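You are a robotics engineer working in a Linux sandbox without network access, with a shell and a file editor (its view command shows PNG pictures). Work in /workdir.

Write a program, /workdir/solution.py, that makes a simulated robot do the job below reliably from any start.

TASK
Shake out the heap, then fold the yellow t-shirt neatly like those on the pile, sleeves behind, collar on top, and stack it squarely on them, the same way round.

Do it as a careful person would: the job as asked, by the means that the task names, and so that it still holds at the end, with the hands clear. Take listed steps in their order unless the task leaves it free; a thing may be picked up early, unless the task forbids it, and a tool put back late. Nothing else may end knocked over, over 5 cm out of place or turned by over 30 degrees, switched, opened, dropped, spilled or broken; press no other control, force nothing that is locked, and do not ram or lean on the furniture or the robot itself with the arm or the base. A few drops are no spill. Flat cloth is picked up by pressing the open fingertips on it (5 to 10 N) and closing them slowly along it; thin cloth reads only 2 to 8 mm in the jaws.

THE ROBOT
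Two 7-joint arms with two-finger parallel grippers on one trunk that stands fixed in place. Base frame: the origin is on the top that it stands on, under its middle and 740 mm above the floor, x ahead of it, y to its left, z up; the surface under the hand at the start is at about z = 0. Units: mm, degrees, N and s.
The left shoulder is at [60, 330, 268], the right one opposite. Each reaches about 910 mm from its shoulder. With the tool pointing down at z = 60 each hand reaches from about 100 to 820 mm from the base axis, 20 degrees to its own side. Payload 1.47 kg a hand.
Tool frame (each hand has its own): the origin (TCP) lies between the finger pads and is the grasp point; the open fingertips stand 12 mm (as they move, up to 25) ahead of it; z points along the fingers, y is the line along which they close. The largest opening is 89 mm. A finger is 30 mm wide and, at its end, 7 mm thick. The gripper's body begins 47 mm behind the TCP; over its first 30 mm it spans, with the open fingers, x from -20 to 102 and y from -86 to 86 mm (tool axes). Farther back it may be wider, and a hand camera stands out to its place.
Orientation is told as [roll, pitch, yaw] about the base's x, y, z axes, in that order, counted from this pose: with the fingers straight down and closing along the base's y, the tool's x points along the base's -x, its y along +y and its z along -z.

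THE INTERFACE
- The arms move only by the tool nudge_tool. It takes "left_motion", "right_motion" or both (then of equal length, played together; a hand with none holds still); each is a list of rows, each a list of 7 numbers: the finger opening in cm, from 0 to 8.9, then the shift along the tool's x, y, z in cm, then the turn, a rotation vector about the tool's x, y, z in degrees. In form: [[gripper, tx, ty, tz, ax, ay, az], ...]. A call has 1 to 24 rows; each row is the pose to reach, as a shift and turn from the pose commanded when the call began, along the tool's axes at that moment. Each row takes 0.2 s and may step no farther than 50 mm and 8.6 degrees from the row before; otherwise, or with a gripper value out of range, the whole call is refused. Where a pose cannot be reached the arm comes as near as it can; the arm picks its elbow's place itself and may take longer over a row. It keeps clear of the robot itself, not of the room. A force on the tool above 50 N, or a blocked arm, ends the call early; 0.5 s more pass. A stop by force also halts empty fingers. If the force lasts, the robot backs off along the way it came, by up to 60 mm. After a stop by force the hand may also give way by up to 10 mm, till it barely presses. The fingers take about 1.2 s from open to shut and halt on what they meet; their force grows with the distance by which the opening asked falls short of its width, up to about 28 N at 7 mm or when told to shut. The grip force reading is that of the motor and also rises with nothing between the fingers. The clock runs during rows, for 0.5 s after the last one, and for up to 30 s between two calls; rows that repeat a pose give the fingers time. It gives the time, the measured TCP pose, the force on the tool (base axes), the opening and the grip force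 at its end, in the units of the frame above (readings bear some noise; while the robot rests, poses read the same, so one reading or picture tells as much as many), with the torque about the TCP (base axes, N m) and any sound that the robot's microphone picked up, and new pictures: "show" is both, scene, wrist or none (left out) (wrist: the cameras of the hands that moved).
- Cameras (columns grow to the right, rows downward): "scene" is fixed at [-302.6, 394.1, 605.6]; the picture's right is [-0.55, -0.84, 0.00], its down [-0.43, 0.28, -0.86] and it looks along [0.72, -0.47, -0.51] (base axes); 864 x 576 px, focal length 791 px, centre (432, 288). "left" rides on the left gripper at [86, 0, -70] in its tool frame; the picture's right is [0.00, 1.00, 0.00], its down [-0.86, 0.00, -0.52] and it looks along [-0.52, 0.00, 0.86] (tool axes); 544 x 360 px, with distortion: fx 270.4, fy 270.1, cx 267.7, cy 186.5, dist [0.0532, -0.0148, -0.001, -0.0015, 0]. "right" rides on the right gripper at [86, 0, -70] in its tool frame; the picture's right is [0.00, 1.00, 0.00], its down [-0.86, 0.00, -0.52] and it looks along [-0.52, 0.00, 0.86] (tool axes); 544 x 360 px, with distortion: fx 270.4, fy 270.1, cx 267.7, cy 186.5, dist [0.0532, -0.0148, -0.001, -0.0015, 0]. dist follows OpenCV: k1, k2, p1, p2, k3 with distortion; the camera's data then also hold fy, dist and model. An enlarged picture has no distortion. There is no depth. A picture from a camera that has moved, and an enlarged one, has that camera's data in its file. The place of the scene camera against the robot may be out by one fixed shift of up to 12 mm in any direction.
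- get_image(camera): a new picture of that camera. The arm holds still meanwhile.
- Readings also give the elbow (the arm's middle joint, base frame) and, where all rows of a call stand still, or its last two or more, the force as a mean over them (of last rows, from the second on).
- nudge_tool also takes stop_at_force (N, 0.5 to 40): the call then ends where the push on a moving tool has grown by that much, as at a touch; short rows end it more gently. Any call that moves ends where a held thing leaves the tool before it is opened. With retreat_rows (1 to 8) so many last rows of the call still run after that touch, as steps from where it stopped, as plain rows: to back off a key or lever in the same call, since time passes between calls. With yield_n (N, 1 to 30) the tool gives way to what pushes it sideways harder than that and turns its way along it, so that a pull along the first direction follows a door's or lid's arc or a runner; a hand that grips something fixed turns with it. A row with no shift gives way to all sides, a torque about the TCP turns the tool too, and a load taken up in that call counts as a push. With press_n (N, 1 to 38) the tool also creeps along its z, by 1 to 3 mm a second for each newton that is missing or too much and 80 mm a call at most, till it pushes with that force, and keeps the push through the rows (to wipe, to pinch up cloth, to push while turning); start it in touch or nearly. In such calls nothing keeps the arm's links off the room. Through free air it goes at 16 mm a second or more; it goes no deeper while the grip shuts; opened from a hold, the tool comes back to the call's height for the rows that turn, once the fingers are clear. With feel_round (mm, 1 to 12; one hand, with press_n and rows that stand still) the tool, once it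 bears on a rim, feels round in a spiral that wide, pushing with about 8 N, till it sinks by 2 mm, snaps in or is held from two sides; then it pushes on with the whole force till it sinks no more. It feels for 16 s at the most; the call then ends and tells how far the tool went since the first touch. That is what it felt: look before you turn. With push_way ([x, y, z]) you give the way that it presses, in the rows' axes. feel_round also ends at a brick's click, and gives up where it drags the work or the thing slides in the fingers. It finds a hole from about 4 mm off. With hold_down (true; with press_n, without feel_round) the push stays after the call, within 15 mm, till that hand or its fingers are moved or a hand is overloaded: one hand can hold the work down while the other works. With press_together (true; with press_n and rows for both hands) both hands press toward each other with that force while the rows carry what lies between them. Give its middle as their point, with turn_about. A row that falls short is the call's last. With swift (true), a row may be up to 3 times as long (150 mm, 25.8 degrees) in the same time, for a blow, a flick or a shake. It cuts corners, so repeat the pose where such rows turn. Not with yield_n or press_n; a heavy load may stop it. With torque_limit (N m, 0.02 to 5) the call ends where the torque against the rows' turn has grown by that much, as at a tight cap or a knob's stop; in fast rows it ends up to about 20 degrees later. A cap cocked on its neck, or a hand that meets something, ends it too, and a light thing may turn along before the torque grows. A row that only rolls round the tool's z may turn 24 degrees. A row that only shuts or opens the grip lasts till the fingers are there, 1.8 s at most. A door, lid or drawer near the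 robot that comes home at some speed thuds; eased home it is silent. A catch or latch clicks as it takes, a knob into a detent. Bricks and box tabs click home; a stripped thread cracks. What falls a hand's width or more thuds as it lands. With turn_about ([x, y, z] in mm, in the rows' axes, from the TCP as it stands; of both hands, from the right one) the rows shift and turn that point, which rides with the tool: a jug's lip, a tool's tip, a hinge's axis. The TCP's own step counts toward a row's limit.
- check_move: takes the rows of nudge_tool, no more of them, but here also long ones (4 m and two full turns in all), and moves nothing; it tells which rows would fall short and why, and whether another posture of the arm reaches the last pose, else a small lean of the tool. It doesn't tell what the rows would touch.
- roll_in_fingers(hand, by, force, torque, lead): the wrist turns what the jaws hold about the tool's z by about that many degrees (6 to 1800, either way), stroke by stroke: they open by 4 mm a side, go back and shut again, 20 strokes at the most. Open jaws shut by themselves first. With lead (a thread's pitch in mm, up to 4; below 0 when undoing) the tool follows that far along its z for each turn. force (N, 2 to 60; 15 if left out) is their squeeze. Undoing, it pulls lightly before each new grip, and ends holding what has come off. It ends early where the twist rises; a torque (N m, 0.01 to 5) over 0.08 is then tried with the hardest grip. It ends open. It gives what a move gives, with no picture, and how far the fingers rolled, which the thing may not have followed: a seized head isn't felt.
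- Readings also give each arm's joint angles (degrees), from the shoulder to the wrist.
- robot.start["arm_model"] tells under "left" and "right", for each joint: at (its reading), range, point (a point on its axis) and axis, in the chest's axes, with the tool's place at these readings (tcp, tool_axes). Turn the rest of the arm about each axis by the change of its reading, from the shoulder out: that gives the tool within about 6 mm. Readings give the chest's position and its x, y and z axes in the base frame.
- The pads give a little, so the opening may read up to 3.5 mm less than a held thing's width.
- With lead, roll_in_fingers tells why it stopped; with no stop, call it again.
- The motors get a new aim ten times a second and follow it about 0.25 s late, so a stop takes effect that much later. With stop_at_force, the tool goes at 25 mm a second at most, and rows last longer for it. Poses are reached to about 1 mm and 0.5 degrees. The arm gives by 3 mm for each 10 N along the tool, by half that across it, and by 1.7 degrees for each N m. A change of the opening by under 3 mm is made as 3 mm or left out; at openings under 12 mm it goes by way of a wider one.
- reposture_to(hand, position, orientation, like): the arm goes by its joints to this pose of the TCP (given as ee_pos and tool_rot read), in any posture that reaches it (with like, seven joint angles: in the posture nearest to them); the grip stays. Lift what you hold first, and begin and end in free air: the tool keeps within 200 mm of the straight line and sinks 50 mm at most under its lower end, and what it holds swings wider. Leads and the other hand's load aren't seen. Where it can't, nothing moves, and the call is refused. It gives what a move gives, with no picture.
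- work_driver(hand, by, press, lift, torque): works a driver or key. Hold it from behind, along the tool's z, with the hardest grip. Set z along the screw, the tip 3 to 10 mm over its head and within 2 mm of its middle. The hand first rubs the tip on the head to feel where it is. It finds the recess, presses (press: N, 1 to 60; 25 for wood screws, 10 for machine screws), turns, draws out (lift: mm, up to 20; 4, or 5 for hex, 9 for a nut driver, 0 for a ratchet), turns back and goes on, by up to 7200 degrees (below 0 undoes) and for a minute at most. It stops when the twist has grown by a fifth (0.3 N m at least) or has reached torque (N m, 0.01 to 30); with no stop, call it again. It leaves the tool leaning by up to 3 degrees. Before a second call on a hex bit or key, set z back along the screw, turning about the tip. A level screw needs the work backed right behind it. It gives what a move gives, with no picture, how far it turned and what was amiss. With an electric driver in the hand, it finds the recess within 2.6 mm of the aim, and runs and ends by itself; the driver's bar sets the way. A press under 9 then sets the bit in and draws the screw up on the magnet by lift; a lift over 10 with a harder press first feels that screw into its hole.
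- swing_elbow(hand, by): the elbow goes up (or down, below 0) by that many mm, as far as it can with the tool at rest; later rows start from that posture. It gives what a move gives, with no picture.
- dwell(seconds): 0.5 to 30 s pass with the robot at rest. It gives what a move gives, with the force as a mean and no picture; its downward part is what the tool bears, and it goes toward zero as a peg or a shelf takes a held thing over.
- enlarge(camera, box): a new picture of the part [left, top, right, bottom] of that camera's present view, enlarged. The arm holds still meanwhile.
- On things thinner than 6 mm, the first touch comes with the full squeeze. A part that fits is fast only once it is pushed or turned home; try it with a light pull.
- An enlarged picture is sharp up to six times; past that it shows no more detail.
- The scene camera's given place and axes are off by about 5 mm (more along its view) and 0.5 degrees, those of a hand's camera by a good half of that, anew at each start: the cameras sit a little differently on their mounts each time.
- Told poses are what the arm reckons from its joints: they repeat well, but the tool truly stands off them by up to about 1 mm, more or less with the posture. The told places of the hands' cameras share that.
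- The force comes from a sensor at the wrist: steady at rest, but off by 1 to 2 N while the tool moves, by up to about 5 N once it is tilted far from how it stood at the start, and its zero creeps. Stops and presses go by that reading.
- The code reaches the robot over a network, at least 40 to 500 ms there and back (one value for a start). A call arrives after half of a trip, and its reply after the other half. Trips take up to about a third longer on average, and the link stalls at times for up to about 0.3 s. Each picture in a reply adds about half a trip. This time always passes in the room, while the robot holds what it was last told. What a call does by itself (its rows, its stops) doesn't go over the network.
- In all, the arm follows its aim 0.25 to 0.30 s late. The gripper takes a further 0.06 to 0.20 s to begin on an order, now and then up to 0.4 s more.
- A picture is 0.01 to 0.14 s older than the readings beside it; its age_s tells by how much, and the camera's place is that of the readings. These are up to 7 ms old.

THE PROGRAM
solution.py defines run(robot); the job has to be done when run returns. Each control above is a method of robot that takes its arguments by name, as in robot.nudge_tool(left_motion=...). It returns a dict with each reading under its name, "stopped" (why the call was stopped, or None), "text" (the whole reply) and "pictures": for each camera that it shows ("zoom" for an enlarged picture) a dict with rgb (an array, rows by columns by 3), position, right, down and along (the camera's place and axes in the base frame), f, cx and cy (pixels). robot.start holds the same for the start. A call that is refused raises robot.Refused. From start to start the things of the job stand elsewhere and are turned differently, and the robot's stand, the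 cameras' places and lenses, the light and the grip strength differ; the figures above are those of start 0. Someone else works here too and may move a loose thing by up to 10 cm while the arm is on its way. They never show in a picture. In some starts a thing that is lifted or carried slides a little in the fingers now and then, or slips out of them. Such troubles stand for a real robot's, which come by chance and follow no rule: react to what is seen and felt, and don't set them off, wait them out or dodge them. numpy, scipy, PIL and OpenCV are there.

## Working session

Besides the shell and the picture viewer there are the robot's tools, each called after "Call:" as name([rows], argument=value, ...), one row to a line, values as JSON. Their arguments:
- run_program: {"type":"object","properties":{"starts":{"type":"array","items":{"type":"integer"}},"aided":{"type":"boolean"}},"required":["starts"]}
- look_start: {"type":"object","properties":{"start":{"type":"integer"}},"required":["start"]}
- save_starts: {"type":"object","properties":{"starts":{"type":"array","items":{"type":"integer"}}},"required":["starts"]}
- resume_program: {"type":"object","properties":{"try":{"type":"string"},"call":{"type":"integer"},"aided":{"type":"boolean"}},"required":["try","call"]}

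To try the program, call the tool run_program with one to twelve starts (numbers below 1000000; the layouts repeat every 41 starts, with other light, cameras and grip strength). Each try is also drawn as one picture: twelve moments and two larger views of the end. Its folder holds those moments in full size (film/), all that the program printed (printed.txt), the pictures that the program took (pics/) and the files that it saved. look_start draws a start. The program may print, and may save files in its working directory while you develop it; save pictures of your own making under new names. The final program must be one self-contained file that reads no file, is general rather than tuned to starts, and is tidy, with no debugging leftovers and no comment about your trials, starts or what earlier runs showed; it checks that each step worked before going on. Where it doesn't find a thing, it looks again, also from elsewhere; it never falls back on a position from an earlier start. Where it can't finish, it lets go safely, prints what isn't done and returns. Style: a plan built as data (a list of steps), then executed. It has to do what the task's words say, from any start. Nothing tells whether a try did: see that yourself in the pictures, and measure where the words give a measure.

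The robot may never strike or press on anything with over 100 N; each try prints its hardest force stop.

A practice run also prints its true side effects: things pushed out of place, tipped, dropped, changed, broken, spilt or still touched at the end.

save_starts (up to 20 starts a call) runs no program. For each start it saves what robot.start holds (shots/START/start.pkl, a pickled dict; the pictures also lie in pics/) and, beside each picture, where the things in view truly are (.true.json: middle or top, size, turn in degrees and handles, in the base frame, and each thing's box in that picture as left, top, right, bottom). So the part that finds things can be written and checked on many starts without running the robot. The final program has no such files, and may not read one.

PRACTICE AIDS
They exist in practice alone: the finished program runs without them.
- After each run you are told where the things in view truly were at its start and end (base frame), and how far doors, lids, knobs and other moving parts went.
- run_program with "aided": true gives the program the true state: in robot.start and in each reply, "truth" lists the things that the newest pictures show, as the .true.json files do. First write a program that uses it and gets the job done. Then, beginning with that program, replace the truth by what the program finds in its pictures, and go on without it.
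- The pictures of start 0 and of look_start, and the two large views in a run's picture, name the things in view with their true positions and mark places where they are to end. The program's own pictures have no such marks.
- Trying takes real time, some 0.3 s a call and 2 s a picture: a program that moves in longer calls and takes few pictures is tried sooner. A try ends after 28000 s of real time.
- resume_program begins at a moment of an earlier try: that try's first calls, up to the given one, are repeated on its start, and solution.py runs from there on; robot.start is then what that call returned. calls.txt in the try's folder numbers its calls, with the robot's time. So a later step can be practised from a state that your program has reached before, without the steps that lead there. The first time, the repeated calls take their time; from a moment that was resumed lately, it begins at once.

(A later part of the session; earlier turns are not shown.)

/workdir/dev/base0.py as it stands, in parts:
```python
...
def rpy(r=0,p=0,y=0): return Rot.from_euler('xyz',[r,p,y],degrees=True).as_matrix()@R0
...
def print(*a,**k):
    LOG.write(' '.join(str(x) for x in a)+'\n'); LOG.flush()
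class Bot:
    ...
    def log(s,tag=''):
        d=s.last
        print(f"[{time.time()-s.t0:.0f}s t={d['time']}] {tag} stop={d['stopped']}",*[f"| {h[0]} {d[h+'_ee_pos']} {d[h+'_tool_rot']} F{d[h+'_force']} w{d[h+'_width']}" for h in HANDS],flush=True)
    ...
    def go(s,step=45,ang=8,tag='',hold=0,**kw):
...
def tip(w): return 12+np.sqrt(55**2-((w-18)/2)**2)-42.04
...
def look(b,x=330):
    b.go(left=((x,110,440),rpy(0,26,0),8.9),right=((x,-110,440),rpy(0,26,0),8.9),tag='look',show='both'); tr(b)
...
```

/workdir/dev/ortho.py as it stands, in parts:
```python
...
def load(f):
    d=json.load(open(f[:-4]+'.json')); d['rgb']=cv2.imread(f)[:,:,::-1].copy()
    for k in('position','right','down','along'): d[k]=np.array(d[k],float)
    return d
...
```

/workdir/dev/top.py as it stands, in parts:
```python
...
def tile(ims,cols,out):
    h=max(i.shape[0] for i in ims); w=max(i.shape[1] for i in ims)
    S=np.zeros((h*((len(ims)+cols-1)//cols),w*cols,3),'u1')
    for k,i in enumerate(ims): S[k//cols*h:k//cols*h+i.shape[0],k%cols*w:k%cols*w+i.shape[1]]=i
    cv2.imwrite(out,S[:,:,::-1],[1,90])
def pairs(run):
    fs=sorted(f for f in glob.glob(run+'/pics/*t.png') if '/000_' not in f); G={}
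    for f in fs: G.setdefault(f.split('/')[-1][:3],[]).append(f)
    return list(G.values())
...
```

View /workdir/pics/a.jpg

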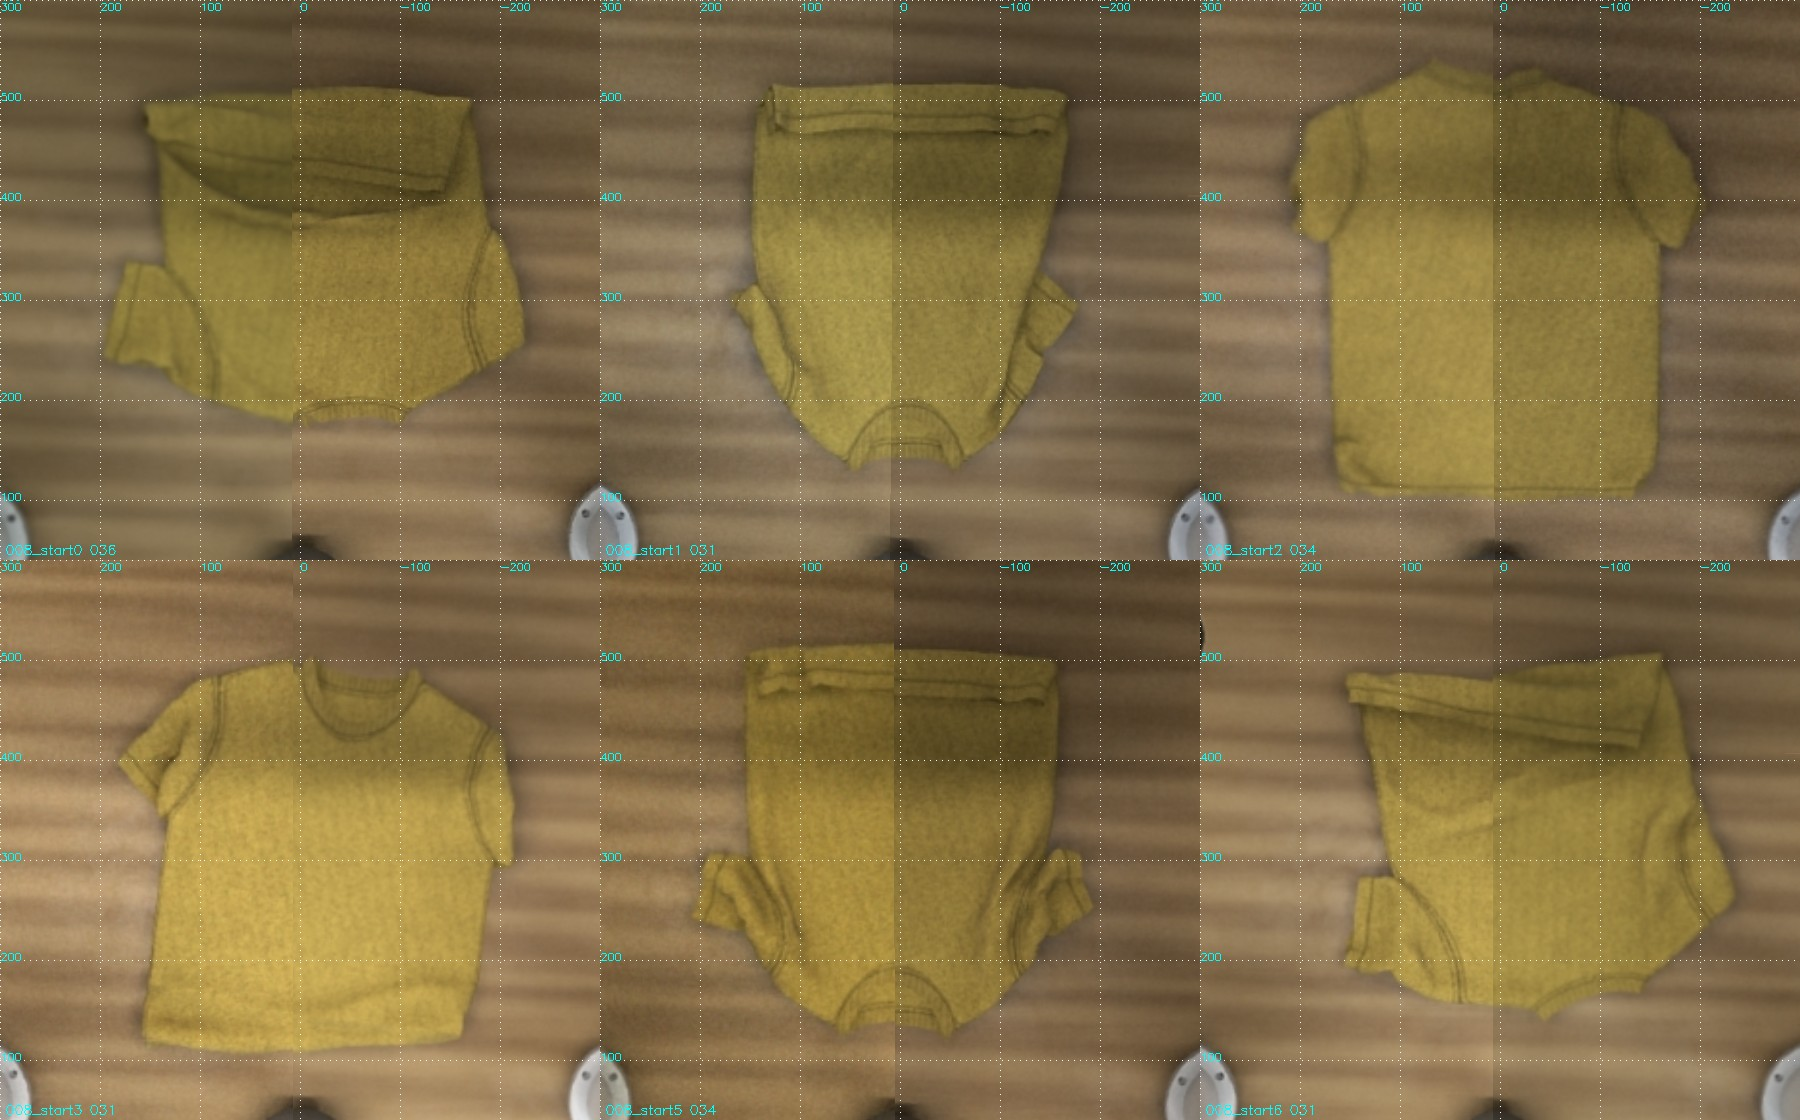

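```bash
cd /workdir; grep -A1 stop= runs/008_start4/log.txt | grep -v '^--' | paste - - | sed 's/stop=[^|]*//; s/F\[[^]]*\] w[0-9.]*//g; s/^\[[0-9]*s //' | python3 -c "
import sys,re
for l in sys.stdin:
    print(re.sub(r'(-?\d+)\.\d',r'\1',re.sub(r'\s+',' ',l)))
" | head -24; grep -A1 'up stop' runs/008_start0/log.txt | head -1 | cut -c1-50; grep truth runs/008_start0/log.txt | sed -n 9,12p
```

```text
t=1] look | l [329, 109, 440] [0, 25, -0] | r [330, -110, 440] [0, 25, 0] [42, -2, -12, 84, 13, 120, -145] [88, -5, -55, 84, 11, 119, -142] [95, 313, 562] [103, -328, 563] 
t=4] | l [298, 250, 298] [0, 0, 30] | r [298, -250, 300] [-0, 0, -30] [30, -46, -8, 142, -5, 83, -124] [64, -54, -28, 141, -23, 90, -103] [-86, 426, 507] [-10, -532, 473] 
t=6] over | l [321, 57, 28] [0, 0, 60] | r [298, -250, 300] [-0, 0, -30] [32, 7, 12, 148, -3, 25, -70] [64, -54, -28, 140, -23, 90, -103] [126, 273, 552] [-9, -531, 475] 
t=7] press | l [321, 57, 27] [0, 0, 60] | r [298, -250, 300] [-0, 0, -30] [32, 7, 12, 148, -3, 24, -71] [64, -54, -28, 140, -23, 90, -103] [126, 273, 551] [-9, -531, 475] 
t=9] shut | l [322, 55, 28] [-0, 0, 59] | r [298, -250, 300] [-0, 0, -30] [32, 7, 13, 148, -3, 24, -71] [64, -54, -28, 140, -23, 90, -103] [126, 273, 551] [-9, -531, 475] 
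t=11] aside | l [319, 129, 63] [-0, -0, 60] | r [298, -250, 300] [-0, 0, -30] [28, -8, 9, 157, 2, 30, -84] [64, -54, -28, 140, -23, 90, -103] [64, 318, 565] [-9, -531, 475] 
t=13] over | l [318, 129, 63] [-0, -0, 59] | r [146, -46, 28] [0, 0, -60] [28, -8, 9, 157, 2, 30, -83] [74, -6, -1, 164, -0, 21, -46] [63, 317, 564] [67, -310, 565] 
t=15] press | l [318, 129, 63] [-0, -0, 59] | r [147, -45, 26] [0, -0, -59] [28, -8, 9, 157, 2, 30, -83] [74, -5, -1, 164, -1, 20, -46] [63, 317, 564] [67, -306, 565] 
t=17] shut | l [318, 129, 63] [-0, -0, 59] | r [146, -43, 28] [1, 0, -60] [28, -8, 9, 157, 2, 30, -83] [74, -6, -1, 164, -1, 20, -45] [63, 317, 564] [67, -310, 565] 
t=20] lift | l [260, 188, 400] [0, 0, 90] | r [262, -187, 394] [-0, -0, -89] [22, -42, 6, 123, 4, 98, -61] [57, -42, -12, 123, -8, 99, -43] [-90, 384, 518] [-17, -472, 517] 
t=22] stretch | l [260, 198, 399] [0, 0, 90] | r [262, -196, 395] [-0, -0, -89] [22, -43, 5, 124, 4, 99, -62] [56, -43, -12, 124, -8, 100, -44] [-92, 388, 516] [-21, -475, 515] 
t=23] shake | l [260, 194, 402] [0, 0, 90] | r [259, -193, 400] [-0, -0, -89] [23, -43, 5, 123, 4, 99, -61] [56, -43, -12, 123, -8, 100, -43] [-91, 389, 517] [-21, -473, 516] 
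t=26] lay | l [239, 193, 361] [0, -0, 90] | r [238, -192, 362] [-0, -0, -89] [31, -48, 3, 133, 2, 95, -56] [56, -48, -10, 132, -7, 96, -41] [-98, 422, 503] [-35, -489, 500] 
t=28] open | l [239, 193, 360] [0, -0, 90] | r [238, -192, 362] [-0, -0, -89] [31, -48, 3, 133, 2, 95, -56] [56, -48, -10, 132, -7, 96, -41] [-98, 422, 503] [-35, -489, 500] 
t=30] up | l [440, 194, 149] [1, -0, 90] | r [440, -193, 150] [-1, -1, -89] [26, -5, -7, 136, -0, 50, -69] [56, -6, -35, 136, -5, 50, -66] [83, 325, 565] [90, -339, 563] 
t=33] look | l [328, 109, 440] [-0, 25, -0] | r [327, -110, 439] [0, 25, 0] [38, -3, -9, 84, 13, 119, -145] [73, -4, -41, 85, 12, 119, -143] [92, 315, 563] [98, -324, 563] 
t=37] over | l [250, 233, 31] [0, -0, 90] | r [288, -1, 28] [0, 0, -90] [19, -25, 11, 179, 11, 26, -69] [68, 10, -12, 143, 4, 26, -38] [-18, 346, 555] [109, -239, 547] 
t=39] press | l [254, 231, 30] [0, -0, 90] | r [289, -1, 27] [0, 0, -89] [19, -23, 11, 178, 10, 25, -69] [71, 10, -15, 143, 6, 26, -39] [-7, 342, 558] [105, -236, 546] 
t=42] shut | l [257, 230, 31] [-0, 0, 90] | r [287, 1, 27] [-0, 0, -89] [19, -23, 10, 178, 10, 24, -70] [71, 10, -15, 143, 7, 26, -40] [-8, 344, 557] [106, -235, 545] 
t=45] lift | l [298, 116, 484] [0, 0, 90] | r [297, -116, 494] [-0, -0, -90] [21, -22, 13, 95, 5, 107, -54] [64, -22, -14, 92, -5, 108, -41] [-5, 343, 558] [43, -393, 558] 
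t=48] stretch | l [299, 135, 492] [0, 0, 90] | r [299, -135, 497] [-0, -0, -90] [20, -23, 11, 94, 5, 109, -56] [63, -24, -15, 93, -6, 109, -42] [-10, 346, 557] [39, -402, 555] 
t=50] shake | l [300, 132, 499] [0, 0, 90] | r [300, -133, 499] [-0, -0, -90] [21, -22, 11, 92, 4, 110, -56] [63, -23, -15, 92, -6, 110, -42] [-4, 344, 558] [42, -399, 557] 
t=55] lay | l [135, 132, 35] [0, 0, 90] | r [135, -132, 32] [-0, -0, -89] [53, -28, 26, 179, 26, 28, -36] [71, -26, -4, 180, -4, 26, -18] [-19, 396, 546] [37, -410, 553] 
t=58] open | l [136, 132, 35] [-0, 0, 90] | r [135, -132, 32] [0, -0, -89] [53, -29, 26, 180, 26, 28, -36] [71, -26, -3, 180, -4, 25, -18] [-19, 399, 545] [37, -409, 554] 
[293s t=32.3] up stop=None | l [440.2, 194.6, 149.
    truth [[222.0, 190.0, 4.0], [253.0, -123.0, 1.0], [459.0, -198.0, 16.0], [460.0, 190.0, 15.0]] neck [365.0, 20.0, 2.0] open 0.6 top 32.0
    truth [[222.0, 190.0, 4.0], [253.0, -123.0, 1.0], [445.0, -204.0, 17.0], [471.0, 190.0, 16.0]] neck [364.0, 20.0, 2.0] open 0.62 top 35.0
    truth [[240.0, 187.0, 1.0], [263.0, -118.0, 1.0], [442.0, -204.0, 16.0], [469.0, 190.0, 15.0]] neck [360.0, 21.0, 3.0] open 0.57 top 35.0
    truth [[297.0, 153.0, 460.0], [276.0, -144.0, 391.0], [336.0, -169.0, 233.0], [303.0, 163.0, 200.0]] neck [303.0, -52.0, 136.0] open 0.15 top 488.0
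```

```bash
cd /workdir; cat > dev/chroma.py <<'EOF'
import sys; sys.path.insert(0,'dev')
from top import *
ims=[]
fs=[f for s in (0,1,2,3,4,5,6,8) for f in pairs(f'runs/008_start{s}')[1]]
for f in fs:
    c=load(f); im=cv2.GaussianBlur(c['rgb'].astype('f4'),(0,0),1)+2
    a=np.log(im[...,1]/im[...,0]); b=np.log(im[...,1]/im[...,2])
    H,_,_=np.histogram2d(b.ravel(),a.ravel(),[np.linspace(-.3,1.7,201),np.linspace(-.6,.2,161)])
    H=(np.log1p(H)/np.log1p(H.max())*255).astype('u1')[::-1]
    H=cv2.applyColorMap(H,cv2.COLORMAP_JET)[:,:,::-1]
    ims.append(np.hstack([cv2.resize(c['rgb'],(300,200)),H]))
tile(ims,4,'pics/a.jpg')
EOF
python3 dev/chroma.py
```

```text
(no output)
```

View /workdir/pics/a.jpg

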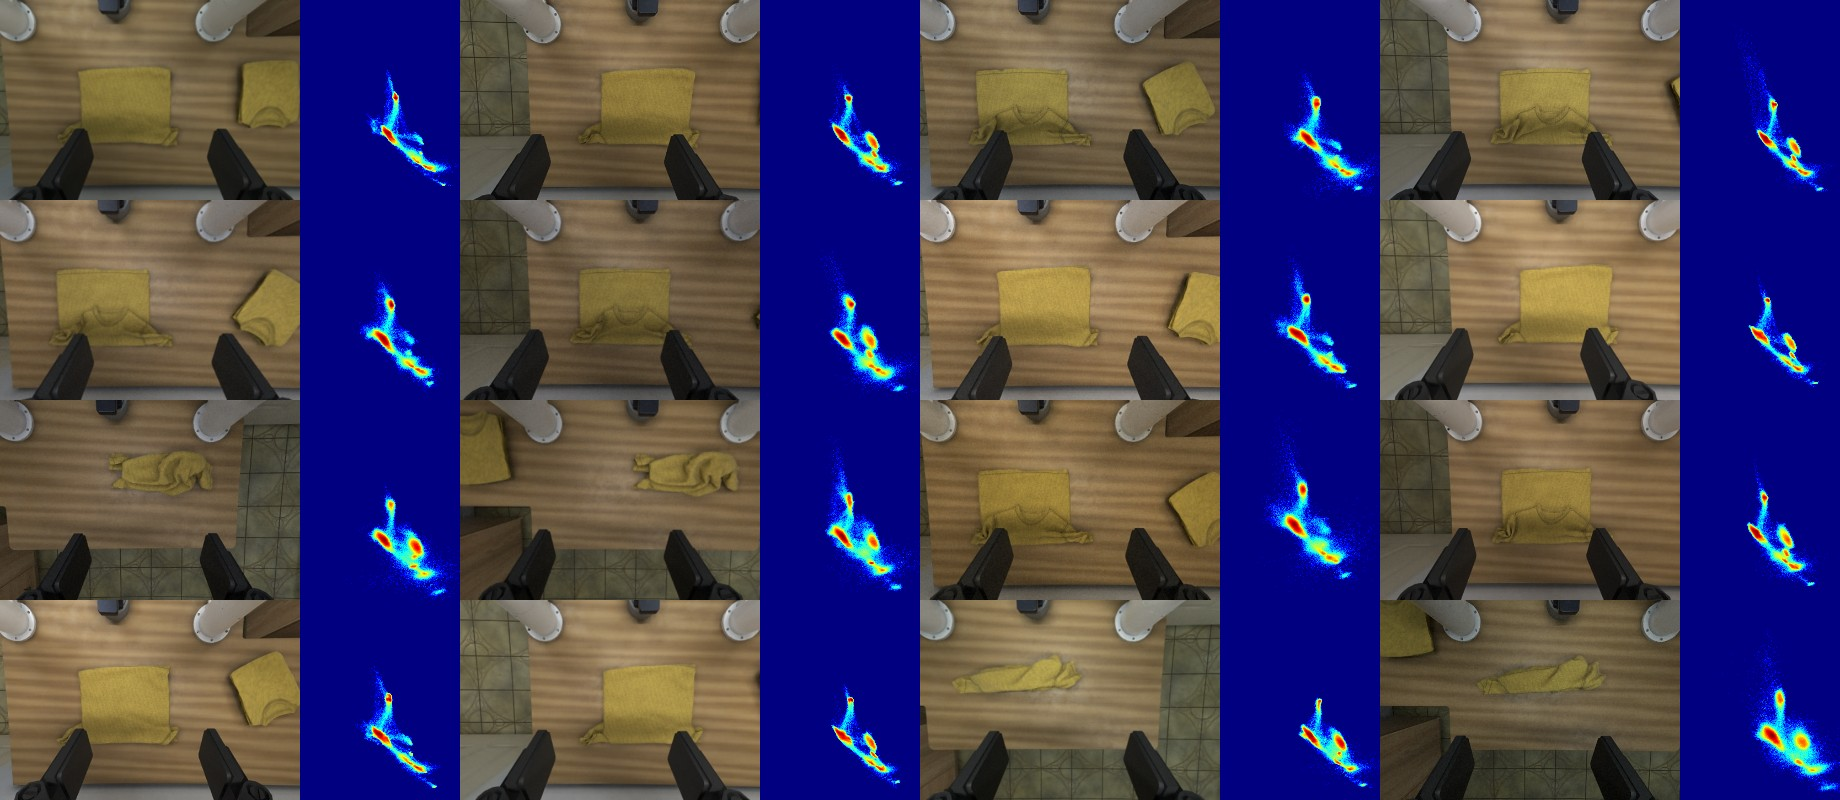

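```bash
cd /workdir
cat dev/base0.py > solution.py; cat >> solution.py <<'EOF'
def run(robot):
    b=Bot(robot)
    look(b)
    b.go(left=((300,520,400),rpy(0,31,0)),right=((300,-520,400),rpy(0,31,0)),show='wrist')
    b.go(left=(None,None,0),right=(None,None,0),show='wrist')
    b.go(left=(None,None,4.5),right=(None,None,4.5),show='wrist')
EOF
```

```text
(no output)
```

Call:
run_program(starts=[8,10,11,16,18,23,26,27,29,30,14,7])

```text
start 8: the program ran to its end; ended at 10 s after 4 calls; force stops 0; side effects: none; picture: runs/009_start8/film.png
truly, at the start (base frame, mm): yellow t-shirt middle [241.0, 2.0, 32.0], its own corners (two of the hem, then the upper outer ends) [[237.0, 81.0, 1.0], [246.0, 9.0, 1.0], [143.0, -47.0, 1.0], [318.0, 57.0, 1.0]], the middle of its top edge [219.0, -82.0, 5.0], 21% lying open
truly, at the end (base frame, mm): yellow t-shirt middle [241.0, 2.0, 32.0], its own corners (two of the hem, then the upper outer ends) [[237.0, 81.0, 1.0], [246.0, 9.0, 1.0], [143.0, -47.0, 1.0], [318.0, 57.0, 1.0]], the middle of its top edge [219.0, -82.0, 5.0], 21% lying open; folded yellow t-shirt middle [66.0, -511.0, 31.0], turned 98.0 degrees

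start 10: the program ran to its end; ended at 12 s after 4 calls; force stops 0; side effects: none; picture: runs/009_start10/film.png
truly, at the start (base frame, mm): yellow t-shirt middle [241.0, 2.0, 32.0], its own corners (two of the hem, then the upper outer ends) [[237.0, 81.0, 1.0], [246.0, 9.0, 1.0], [143.0, -47.0, 1.0], [318.0, 57.0, 1.0]], the middle of its top edge [219.0, -82.0, 5.0], 21% lying open
truly, at the end (base frame, mm): yellow t-shirt middle [241.0, 2.0, 32.0], its own corners (two of the hem, then the upper outer ends) [[237.0, 81.0, 1.0], [246.0, 9.0, 1.0], [143.0, -47.0, 1.0], [318.0, 57.0, 1.0]], the middle of its top edge [219.0, -82.0, 5.0], 21% lying open; folded yellow t-shirt middle [127.0, -574.0, 31.0], turned 114.0 degrees; folded yellow t-shirt middle [119.0, -581.0, 10.0], turned 111.0 degrees

start 11: the program ran to its end; ended at 10 s after 4 calls; force stops 0; side effects: none; picture: runs/009_start11/film.png
truly, at the start (base frame, mm): yellow t-shirt middle [241.0, -48.0, 32.0], its own corners (two of the hem, then the upper outer ends) [[237.0, 31.0, 1.0], [246.0, -41.0, 1.0], [143.0, -97.0, 1.0], [318.0, 7.0, 1.0]], the middle of its top edge [219.0, -132.0, 5.0], 21% lying open
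truly, at the end (base frame, mm): yellow t-shirt middle [241.0, -48.0, 32.0], its own corners (two of the hem, then the upper outer ends) [[237.0, 31.0, 1.0], [246.0, -41.0, 1.0], [143.0, -97.0, 1.0], [318.0, 7.0, 1.0]], the middle of its top edge [219.0, -132.0, 5.0], 21% lying open; folded yellow t-shirt middle [134.0, -532.0, 31.0], turned 63.0 degrees; folded yellow t-shirt middle [125.0, -536.0, 10.0], turned 60.0 degrees

start 16: the program ran to its end; ended at 11 s after 4 calls; force stops 0; side effects: none; picture: runs/009_start16/film.png
truly, at the start (base frame, mm): yellow t-shirt middle [241.0, 2.0, 32.0], its own corners (two of the hem, then the upper outer ends) [[237.0, 81.0, 1.0], [246.0, 9.0, 1.0], [143.0, -47.0, 1.0], [318.0, 57.0, 1.0]], the middle of its top edge [219.0, -82.0, 5.0], 21% lying open
truly, at the end (base frame, mm): yellow t-shirt middle [241.0, 2.0, 32.0], its own corners (two of the hem, then the upper outer ends) [[237.0, 81.0, 1.0], [246.0, 9.0, 1.0], [143.0, -47.0, 1.0], [318.0, 57.0, 1.0]], the middle of its top edge [219.0, -82.0, 5.0], 21% lying open; folded yellow t-shirt middle [83.0, -531.0, 31.0], turned 72.0 degrees

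start 18: the program ran to its end; ended at 11 s after 4 calls; force stops 0; side effects: none; picture: runs/009_start18/film.png
truly, at the start (base frame, mm): yellow t-shirt middle [223.0, 8.0, 32.0], its own corners (two of the hem, then the upper outer ends) [[227.0, -71.0, 1.0], [218.0, 1.0, 1.0], [321.0, 57.0, 1.0], [146.0, -47.0, 1.0]], the middle of its top edge [245.0, 92.0, 5.0], 20% lying open
truly, at the end (base frame, mm): yellow t-shirt middle [223.0, 8.0, 32.0], its own corners (two of the hem, then the upper outer ends) [[227.0, -71.0, 1.0], [218.0, 1.0, 1.0], [321.0, 57.0, 1.0], [146.0, -47.0, 1.0]], the middle of its top edge [245.0, 92.0, 5.0], 20% lying open; folded yellow t-shirt middle [75.0, -513.0, 31.0], turned 81.0 degrees

start 23: the program ran to its end; ended at 12 s after 4 calls; force stops 0; side effects: none; picture: runs/009_start23/film.png
truly, at the start (base frame, mm): yellow t-shirt middle [241.0, -48.0, 32.0], its own corners (two of the hem, then the upper outer ends) [[237.0, 31.0, 1.0], [246.0, -41.0, 1.0], [143.0, -97.0, 1.0], [318.0, 7.0, 1.0]], the middle of its top edge [219.0, -132.0, 5.0], 21% lying open
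truly, at the end (base frame, mm): yellow t-shirt middle [241.0, -48.0, 32.0], its own corners (two of the hem, then the upper outer ends) [[237.0, 31.0, 1.0], [246.0, -41.0, 1.0], [143.0, -97.0, 1.0], [318.0, 7.0, 1.0]], the middle of its top edge [219.0, -132.0, 5.0], 21% lying open; folded yellow t-shirt middle [135.0, -508.0, 31.0], turned 97.0 degrees; folded yellow t-shirt middle [123.0, -517.0, 10.0], turned 94.0 degrees

start 26: the program ran to its end; ended at 11 s after 4 calls; force stops 0; side effects: none; picture: runs/009_start26/film.png
truly, at the start (base frame, mm): yellow t-shirt middle [223.0, 8.0, 32.0], its own corners (two of the hem, then the upper outer ends) [[227.0, -71.0, 1.0], [218.0, 1.0, 1.0], [321.0, 57.0, 1.0], [146.0, -47.0, 1.0]], the middle of its top edge [245.0, 92.0, 5.0], 20% lying open
truly, at the end (base frame, mm): yellow t-shirt middle [223.0, 8.0, 32.0], its own corners (two of the hem, then the upper outer ends) [[227.0, -71.0, 1.0], [218.0, 1.0, 1.0], [321.0, 57.0, 1.0], [146.0, -47.0, 1.0]], the middle of its top edge [245.0, 92.0, 5.0], 20% lying open; folded yellow t-shirt middle [159.0, -593.0, 31.0], turned 107.0 degrees; folded yellow t-shirt middle [149.0, -604.0, 10.0], turned 105.0 degrees

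start 27: the program ran to its end; ended at 13 s after 4 calls; force stops 0; side effects: none; picture: runs/009_start27/film.png
truly, at the start (base frame, mm): yellow t-shirt middle [241.0, 2.0, 32.0], its own corners (two of the hem, then the upper outer ends) [[237.0, 81.0, 1.0], [246.0, 9.0, 1.0], [143.0, -47.0, 1.0], [318.0, 57.0, 1.0]], the middle of its top edge [219.0, -82.0, 5.0], 21% lying open
truly, at the end (base frame, mm): yellow t-shirt middle [241.0, 2.0, 32.0], its own corners (two of the hem, then the upper outer ends) [[237.0, 81.0, 1.0], [246.0, 9.0, 1.0], [143.0, -47.0, 1.0], [318.0, 57.0, 1.0]], the middle of its top edge [219.0, -82.0, 5.0], 21% lying open; folded yellow t-shirt middle [123.0, -576.0, 31.0], turned 112.0 degrees; folded yellow t-shirt middle [115.0, -584.0, 10.0], turned 110.0 degrees

start 29: the program ran to its end; ended at 9 s after 4 calls; force stops 0; side effects: none; picture: runs/009_start29/film.png
truly, at the start (base frame, mm): yellow t-shirt middle [223.0, 8.0, 32.0], its own corners (two of the hem, then the upper outer ends) [[227.0, -71.0, 1.0], [218.0, 1.0, 1.0], [321.0, 57.0, 1.0], [146.0, -47.0, 1.0]], the middle of its top edge [245.0, 92.0, 5.0], 20% lying open
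truly, at the end (base frame, mm): yellow t-shirt middle [223.0, 8.0, 32.0], its own corners (two of the hem, then the upper outer ends) [[227.0, -71.0, 1.0], [218.0, 1.0, 1.0], [321.0, 57.0, 1.0], [146.0, -47.0, 1.0]], the middle of its top edge [245.0, 92.0, 5.0], 20% lying open; folded yellow t-shirt middle [99.0, -579.0, 31.0], turned 77.0 degrees; folded yellow t-shirt middle [89.0, -578.0, 10.0], turned 74.0 degrees

start 30: the program ran to its end; ended at 10 s after 4 calls; force stops 0; side effects: none; picture: runs/009_start30/film.png
truly, at the start (base frame, mm): yellow t-shirt middle [241.0, -48.0, 32.0], its own corners (two of the hem, then the upper outer ends) [[237.0, 31.0, 1.0], [246.0, -41.0, 1.0], [143.0, -97.0, 1.0], [318.0, 7.0, 1.0]], the middle of its top edge [219.0, -132.0, 5.0], 21% lying open
truly, at the end (base frame, mm): yellow t-shirt middle [241.0, -48.0, 32.0], its own corners (two of the hem, then the upper outer ends) [[237.0, 31.0, 1.0], [246.0, -41.0, 1.0], [143.0, -97.0, 1.0], [318.0, 7.0, 1.0]], the middle of its top edge [219.0, -132.0, 5.0], 21% lying open; folded yellow t-shirt middle [140.0, -551.0, 31.0], turned 77.0 degrees; folded yellow t-shirt middle [130.0, -550.0, 10.0], turned 75.0 degrees

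start 14: the program ran to its end; ended at 10 s after 4 calls; force stops 0; side effects: none; picture: runs/009_start14/film.png
truly, at the start (base frame, mm): yellow t-shirt middle [209.0, 48.0, 32.0], its own corners (two of the hem, then the upper outer ends) [[213.0, -31.0, 1.0], [204.0, 41.0, 1.0], [307.0, 98.0, 1.0], [132.0, -7.0, 1.0]], the middle of its top edge [231.0, 132.0, 5.0], 21% lying open; folded yellow t-shirt middle [298.0, 502.0, 31.0], turned -90.0 degrees; folded yellow t-shirt middle [308.0, 505.0, 10.0], turned -92.0 degrees
truly, at the end (base frame, mm): yellow t-shirt middle [209.0, 48.0, 32.0], its own corners (two of the hem, then the upper outer ends) [[213.0, -31.0, 1.0], [204.0, 41.0, 1.0], [307.0, 98.0, 1.0], [132.0, -7.0, 1.0]], the middle of its top edge [231.0, 132.0, 5.0], 21% lying open; folded yellow t-shirt middle [298.0, 502.0, 31.0], turned -90.0 degrees; folded yellow t-shirt middle [308.0, 505.0, 10.0], turned -92.0 degrees

start 7: the program ran to its end; ended at 11 s after 4 calls; force stops 0; side effects: none; picture: runs/009_start7/film.png
truly, at the start (base frame, mm): yellow t-shirt middle [209.0, 48.0, 32.0], its own corners (two of the hem, then the upper outer ends) [[213.0, -31.0, 1.0], [204.0, 41.0, 1.0], [307.0, 98.0, 1.0], [132.0, -7.0, 1.0]], the middle of its top edge [231.0, 132.0, 5.0], 21% lying open; folded yellow t-shirt middle [279.0, 479.0, 31.0], turned -108.0 degrees
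truly, at the end (base frame, mm): yellow t-shirt middle [209.0, 48.0, 32.0], its own corners (two of the hem, then the upper outer ends) [[213.0, -31.0, 1.0], [204.0, 41.0, 1.0], [307.0, 98.0, 1.0], [132.0, -7.0, 1.0]], the middle of its top edge [231.0, 132.0, 5.0], 21% lying open; folded yellow t-shirt middle [279.0, 479.0, 31.0], turned -108.0 degrees; folded yellow t-shirt middle [289.0, 481.0, 10.0], turned -111.0 degrees
```

```bash
cd /workdir; ls; cat dev/base0.py; ls runs | tail -30
```

```text
dev
pics
runs
shots
solution.py
start0
import time, os, pickle
import numpy as np, cv2
from scipy.spatial.transform import Rotation as Rot, Slerp
R0=np.diag([-1.,1,-1])
def rpy(r=0,p=0,y=0): return Rot.from_euler('xyz',[r,p,y],degrees=True).as_matrix()@R0
def to_rpy(R): return Rot.from_matrix(R@R0).as_euler('xyz',degrees=True)
HANDS=('left','right')
LOG=open('log.txt','a')
def print(*a,**k):
    LOG.write(' '.join(str(x) for x in a)+'\n'); LOG.flush()
class Bot:
    def __init__(s,robot):
        s.r=robot; s.last=robot.start; s.g={h:min(8.9,robot.start[h+'_width']/10) for h in HANDS}
        for h in HANDS:
            if s.g[h]<2: s.g[h]=0
        s.n=0; s.t0=time.time()
    def pos(s,h): return np.array(s.last[h+'_ee_pos'],float)
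    def R(s,h): return rpy(*s.last[h+'_tool_rot'])
    def log(s,tag=''):
        d=s.last
        print(f"[{time.time()-s.t0:.0f}s t={d['time']}] {tag} stop={d['stopped']}",*[f"| {h[0]} {d[h+'_ee_pos']} {d[h+'_tool_rot']} F{d[h+'_force']} w{d[h+'_width']}" for h in HANDS],flush=True)
    def play(s,tr,tag='',**kw):
        n=len(next(iter(tr.values())))
        for i in range(0,n,24):
            a={}
            for h,t in tr.items():
                p0,Q=s.pos(h),s.R(h); rows=[]
                for p,R,g in t[i:i+24]:
                    rows.append([float(g),*(Q.T@(p-p0)/10).tolist(),*Rot.from_matrix(Q.T@R).as_rotvec(degrees=True).tolist()])
                a[h+'_motion']=rows; s.g[h]=rows[-1][0]
            s.last=s.r.nudge_tool(**a,**kw); s.log(tag)
            ex=s.last['text'].split('chest axes')[1].split('\n')[1:]; print('      ',s.last['left_joint angles'],s.last['right_joint angles'],s.last['left_elbow'],s.last['right_elbow'])
            if ex: print('    ',ex)
            if 'short' in s.last['text']: print('    SHORT',s.last['text'].split('time:')[0])
            err=max(np.linalg.norm(s.pos(h)-t[i:i+24][-1][0]) for h,t in tr.items())
            if err>6 and not s.last['stopped'] and 'press_n' not in kw: print('    MISS',round(err),s.last['text'].replace('\n',';'))
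            if s.last['stopped']: break
        return s.last
    def go(s,step=45,ang=8,tag='',hold=0,**kw):
        goals={h:kw.pop(h) for h in HANDS if h in kw}
        goals={h:(g if isinstance(g,list) else [g]) for h,g in goals.items()}
        cur={h:(s.pos(h),s.R(h),s.g[h]) for h in goals}; tr={h:[] for h in goals}
        for k in range(len(next(iter(goals.values())))):
            n=1; nx={}
            for h in goals:
                p,R,g=(list(goals[h][k])+[None,None])[:3]
                p=cur[h][0] if p is None else np.array(p,float); R=cur[h][1] if R is None else R; g=cur[h][2] if g is None else g
                nx[h]=(p,R,g)
                n=max(n,int(np.ceil(np.linalg.norm(p-cur[h][0])/step)),int(np.ceil(np.degrees(Rot.from_matrix(cur[h][1].T@R).magnitude())/ang)))
            for h in goals:
                rv=Rot.from_matrix(cur[h][1].T@nx[h][1]).as_rotvec()
                for i in range(1,n+1):
                    tr[h].append((cur[h][0]+(nx[h][0]-cur[h][0])*i/n,cur[h][1]@Rot.from_rotvec(rv*i/n).as_matrix(),nx[h][2]))
            cur=nx
        for h in tr: tr[h]+=[tr[h][-1]]*hold
        return s.play(tr,tag,**kw)
    def pic(s,cam,box=None):
        d=s.r.get_image(camera=cam) if box is None else s.r.enlarge(camera=cam,box=box)
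        p=d['pictures'][cam if box is None else 'zoom']
        s.n+=1
        return p
START=int(os.getcwd().split('start')[-1].split('_')[0]) if 'start' in os.getcwd() else 0
def tip(w): return 12+np.sqrt(55**2-((w-18)/2)**2)-42.04
def shirt(b):
    for x in b.last.get('truth') or []:
        if x['name']=='yellow t-shirt': return x
def tr(b):
    t=shirt(b)
    if t: print('    truth',t['own_corners'],'neck',t['neck'],'open',t['lies_open'],'top',t['top_z'],flush=True)
    return t

def pinch(b,pts,w=45,f=7,z0=0,over=90,mode='press'):
    b.go(**{h:[((p[0],p[1],z0+over),R,w/10),((p[0],p[1],z0+tip(w)+5),)] for h,(p,R) in pts.items()},tag='over')
    if mode=='press':
        b.play({h:[(b.pos(h),b.R(h),x/10) for x in (w,w,0)] for h in pts},tag='pinch',press_n=f)
    else:
        b.go(**{h:((p[0],p[1],z0+tip(w)+mode),) for h,(p,R) in pts.items()},tag='press')
        b.go(**{h:((p[0],p[1],z0+tip(w)+mode),None,0) for h,(p,R) in pts.items()},tag='shut')
def Y(a): return rpy(0,0,a)
def look(b,x=330):
    b.go(left=((x,110,440),rpy(0,26,0),8.9),right=((x,-110,440),rpy(0,26,0),8.9),tag='look',show='both'); tr(b)
def both(b,l,yl,yr,**k):
    return b.go(left=[((x,yl,z),) for x,z in l],right=[((x,yr,z),) for x,z in l],**k)
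006_start2
006_start3
006_start4
006_start5
006_start6
006_start8
006_start9
007_start4
007_start8
007_start9
008_start0
008_start1
008_start2
008_start3
008_start4
008_start5
008_start6
008_start8
009_start10
009_start11
009_start14
009_start16
009_start18
009_start23
009_start26
009_start27
009_start29
009_start30
009_start7
009_start8
```

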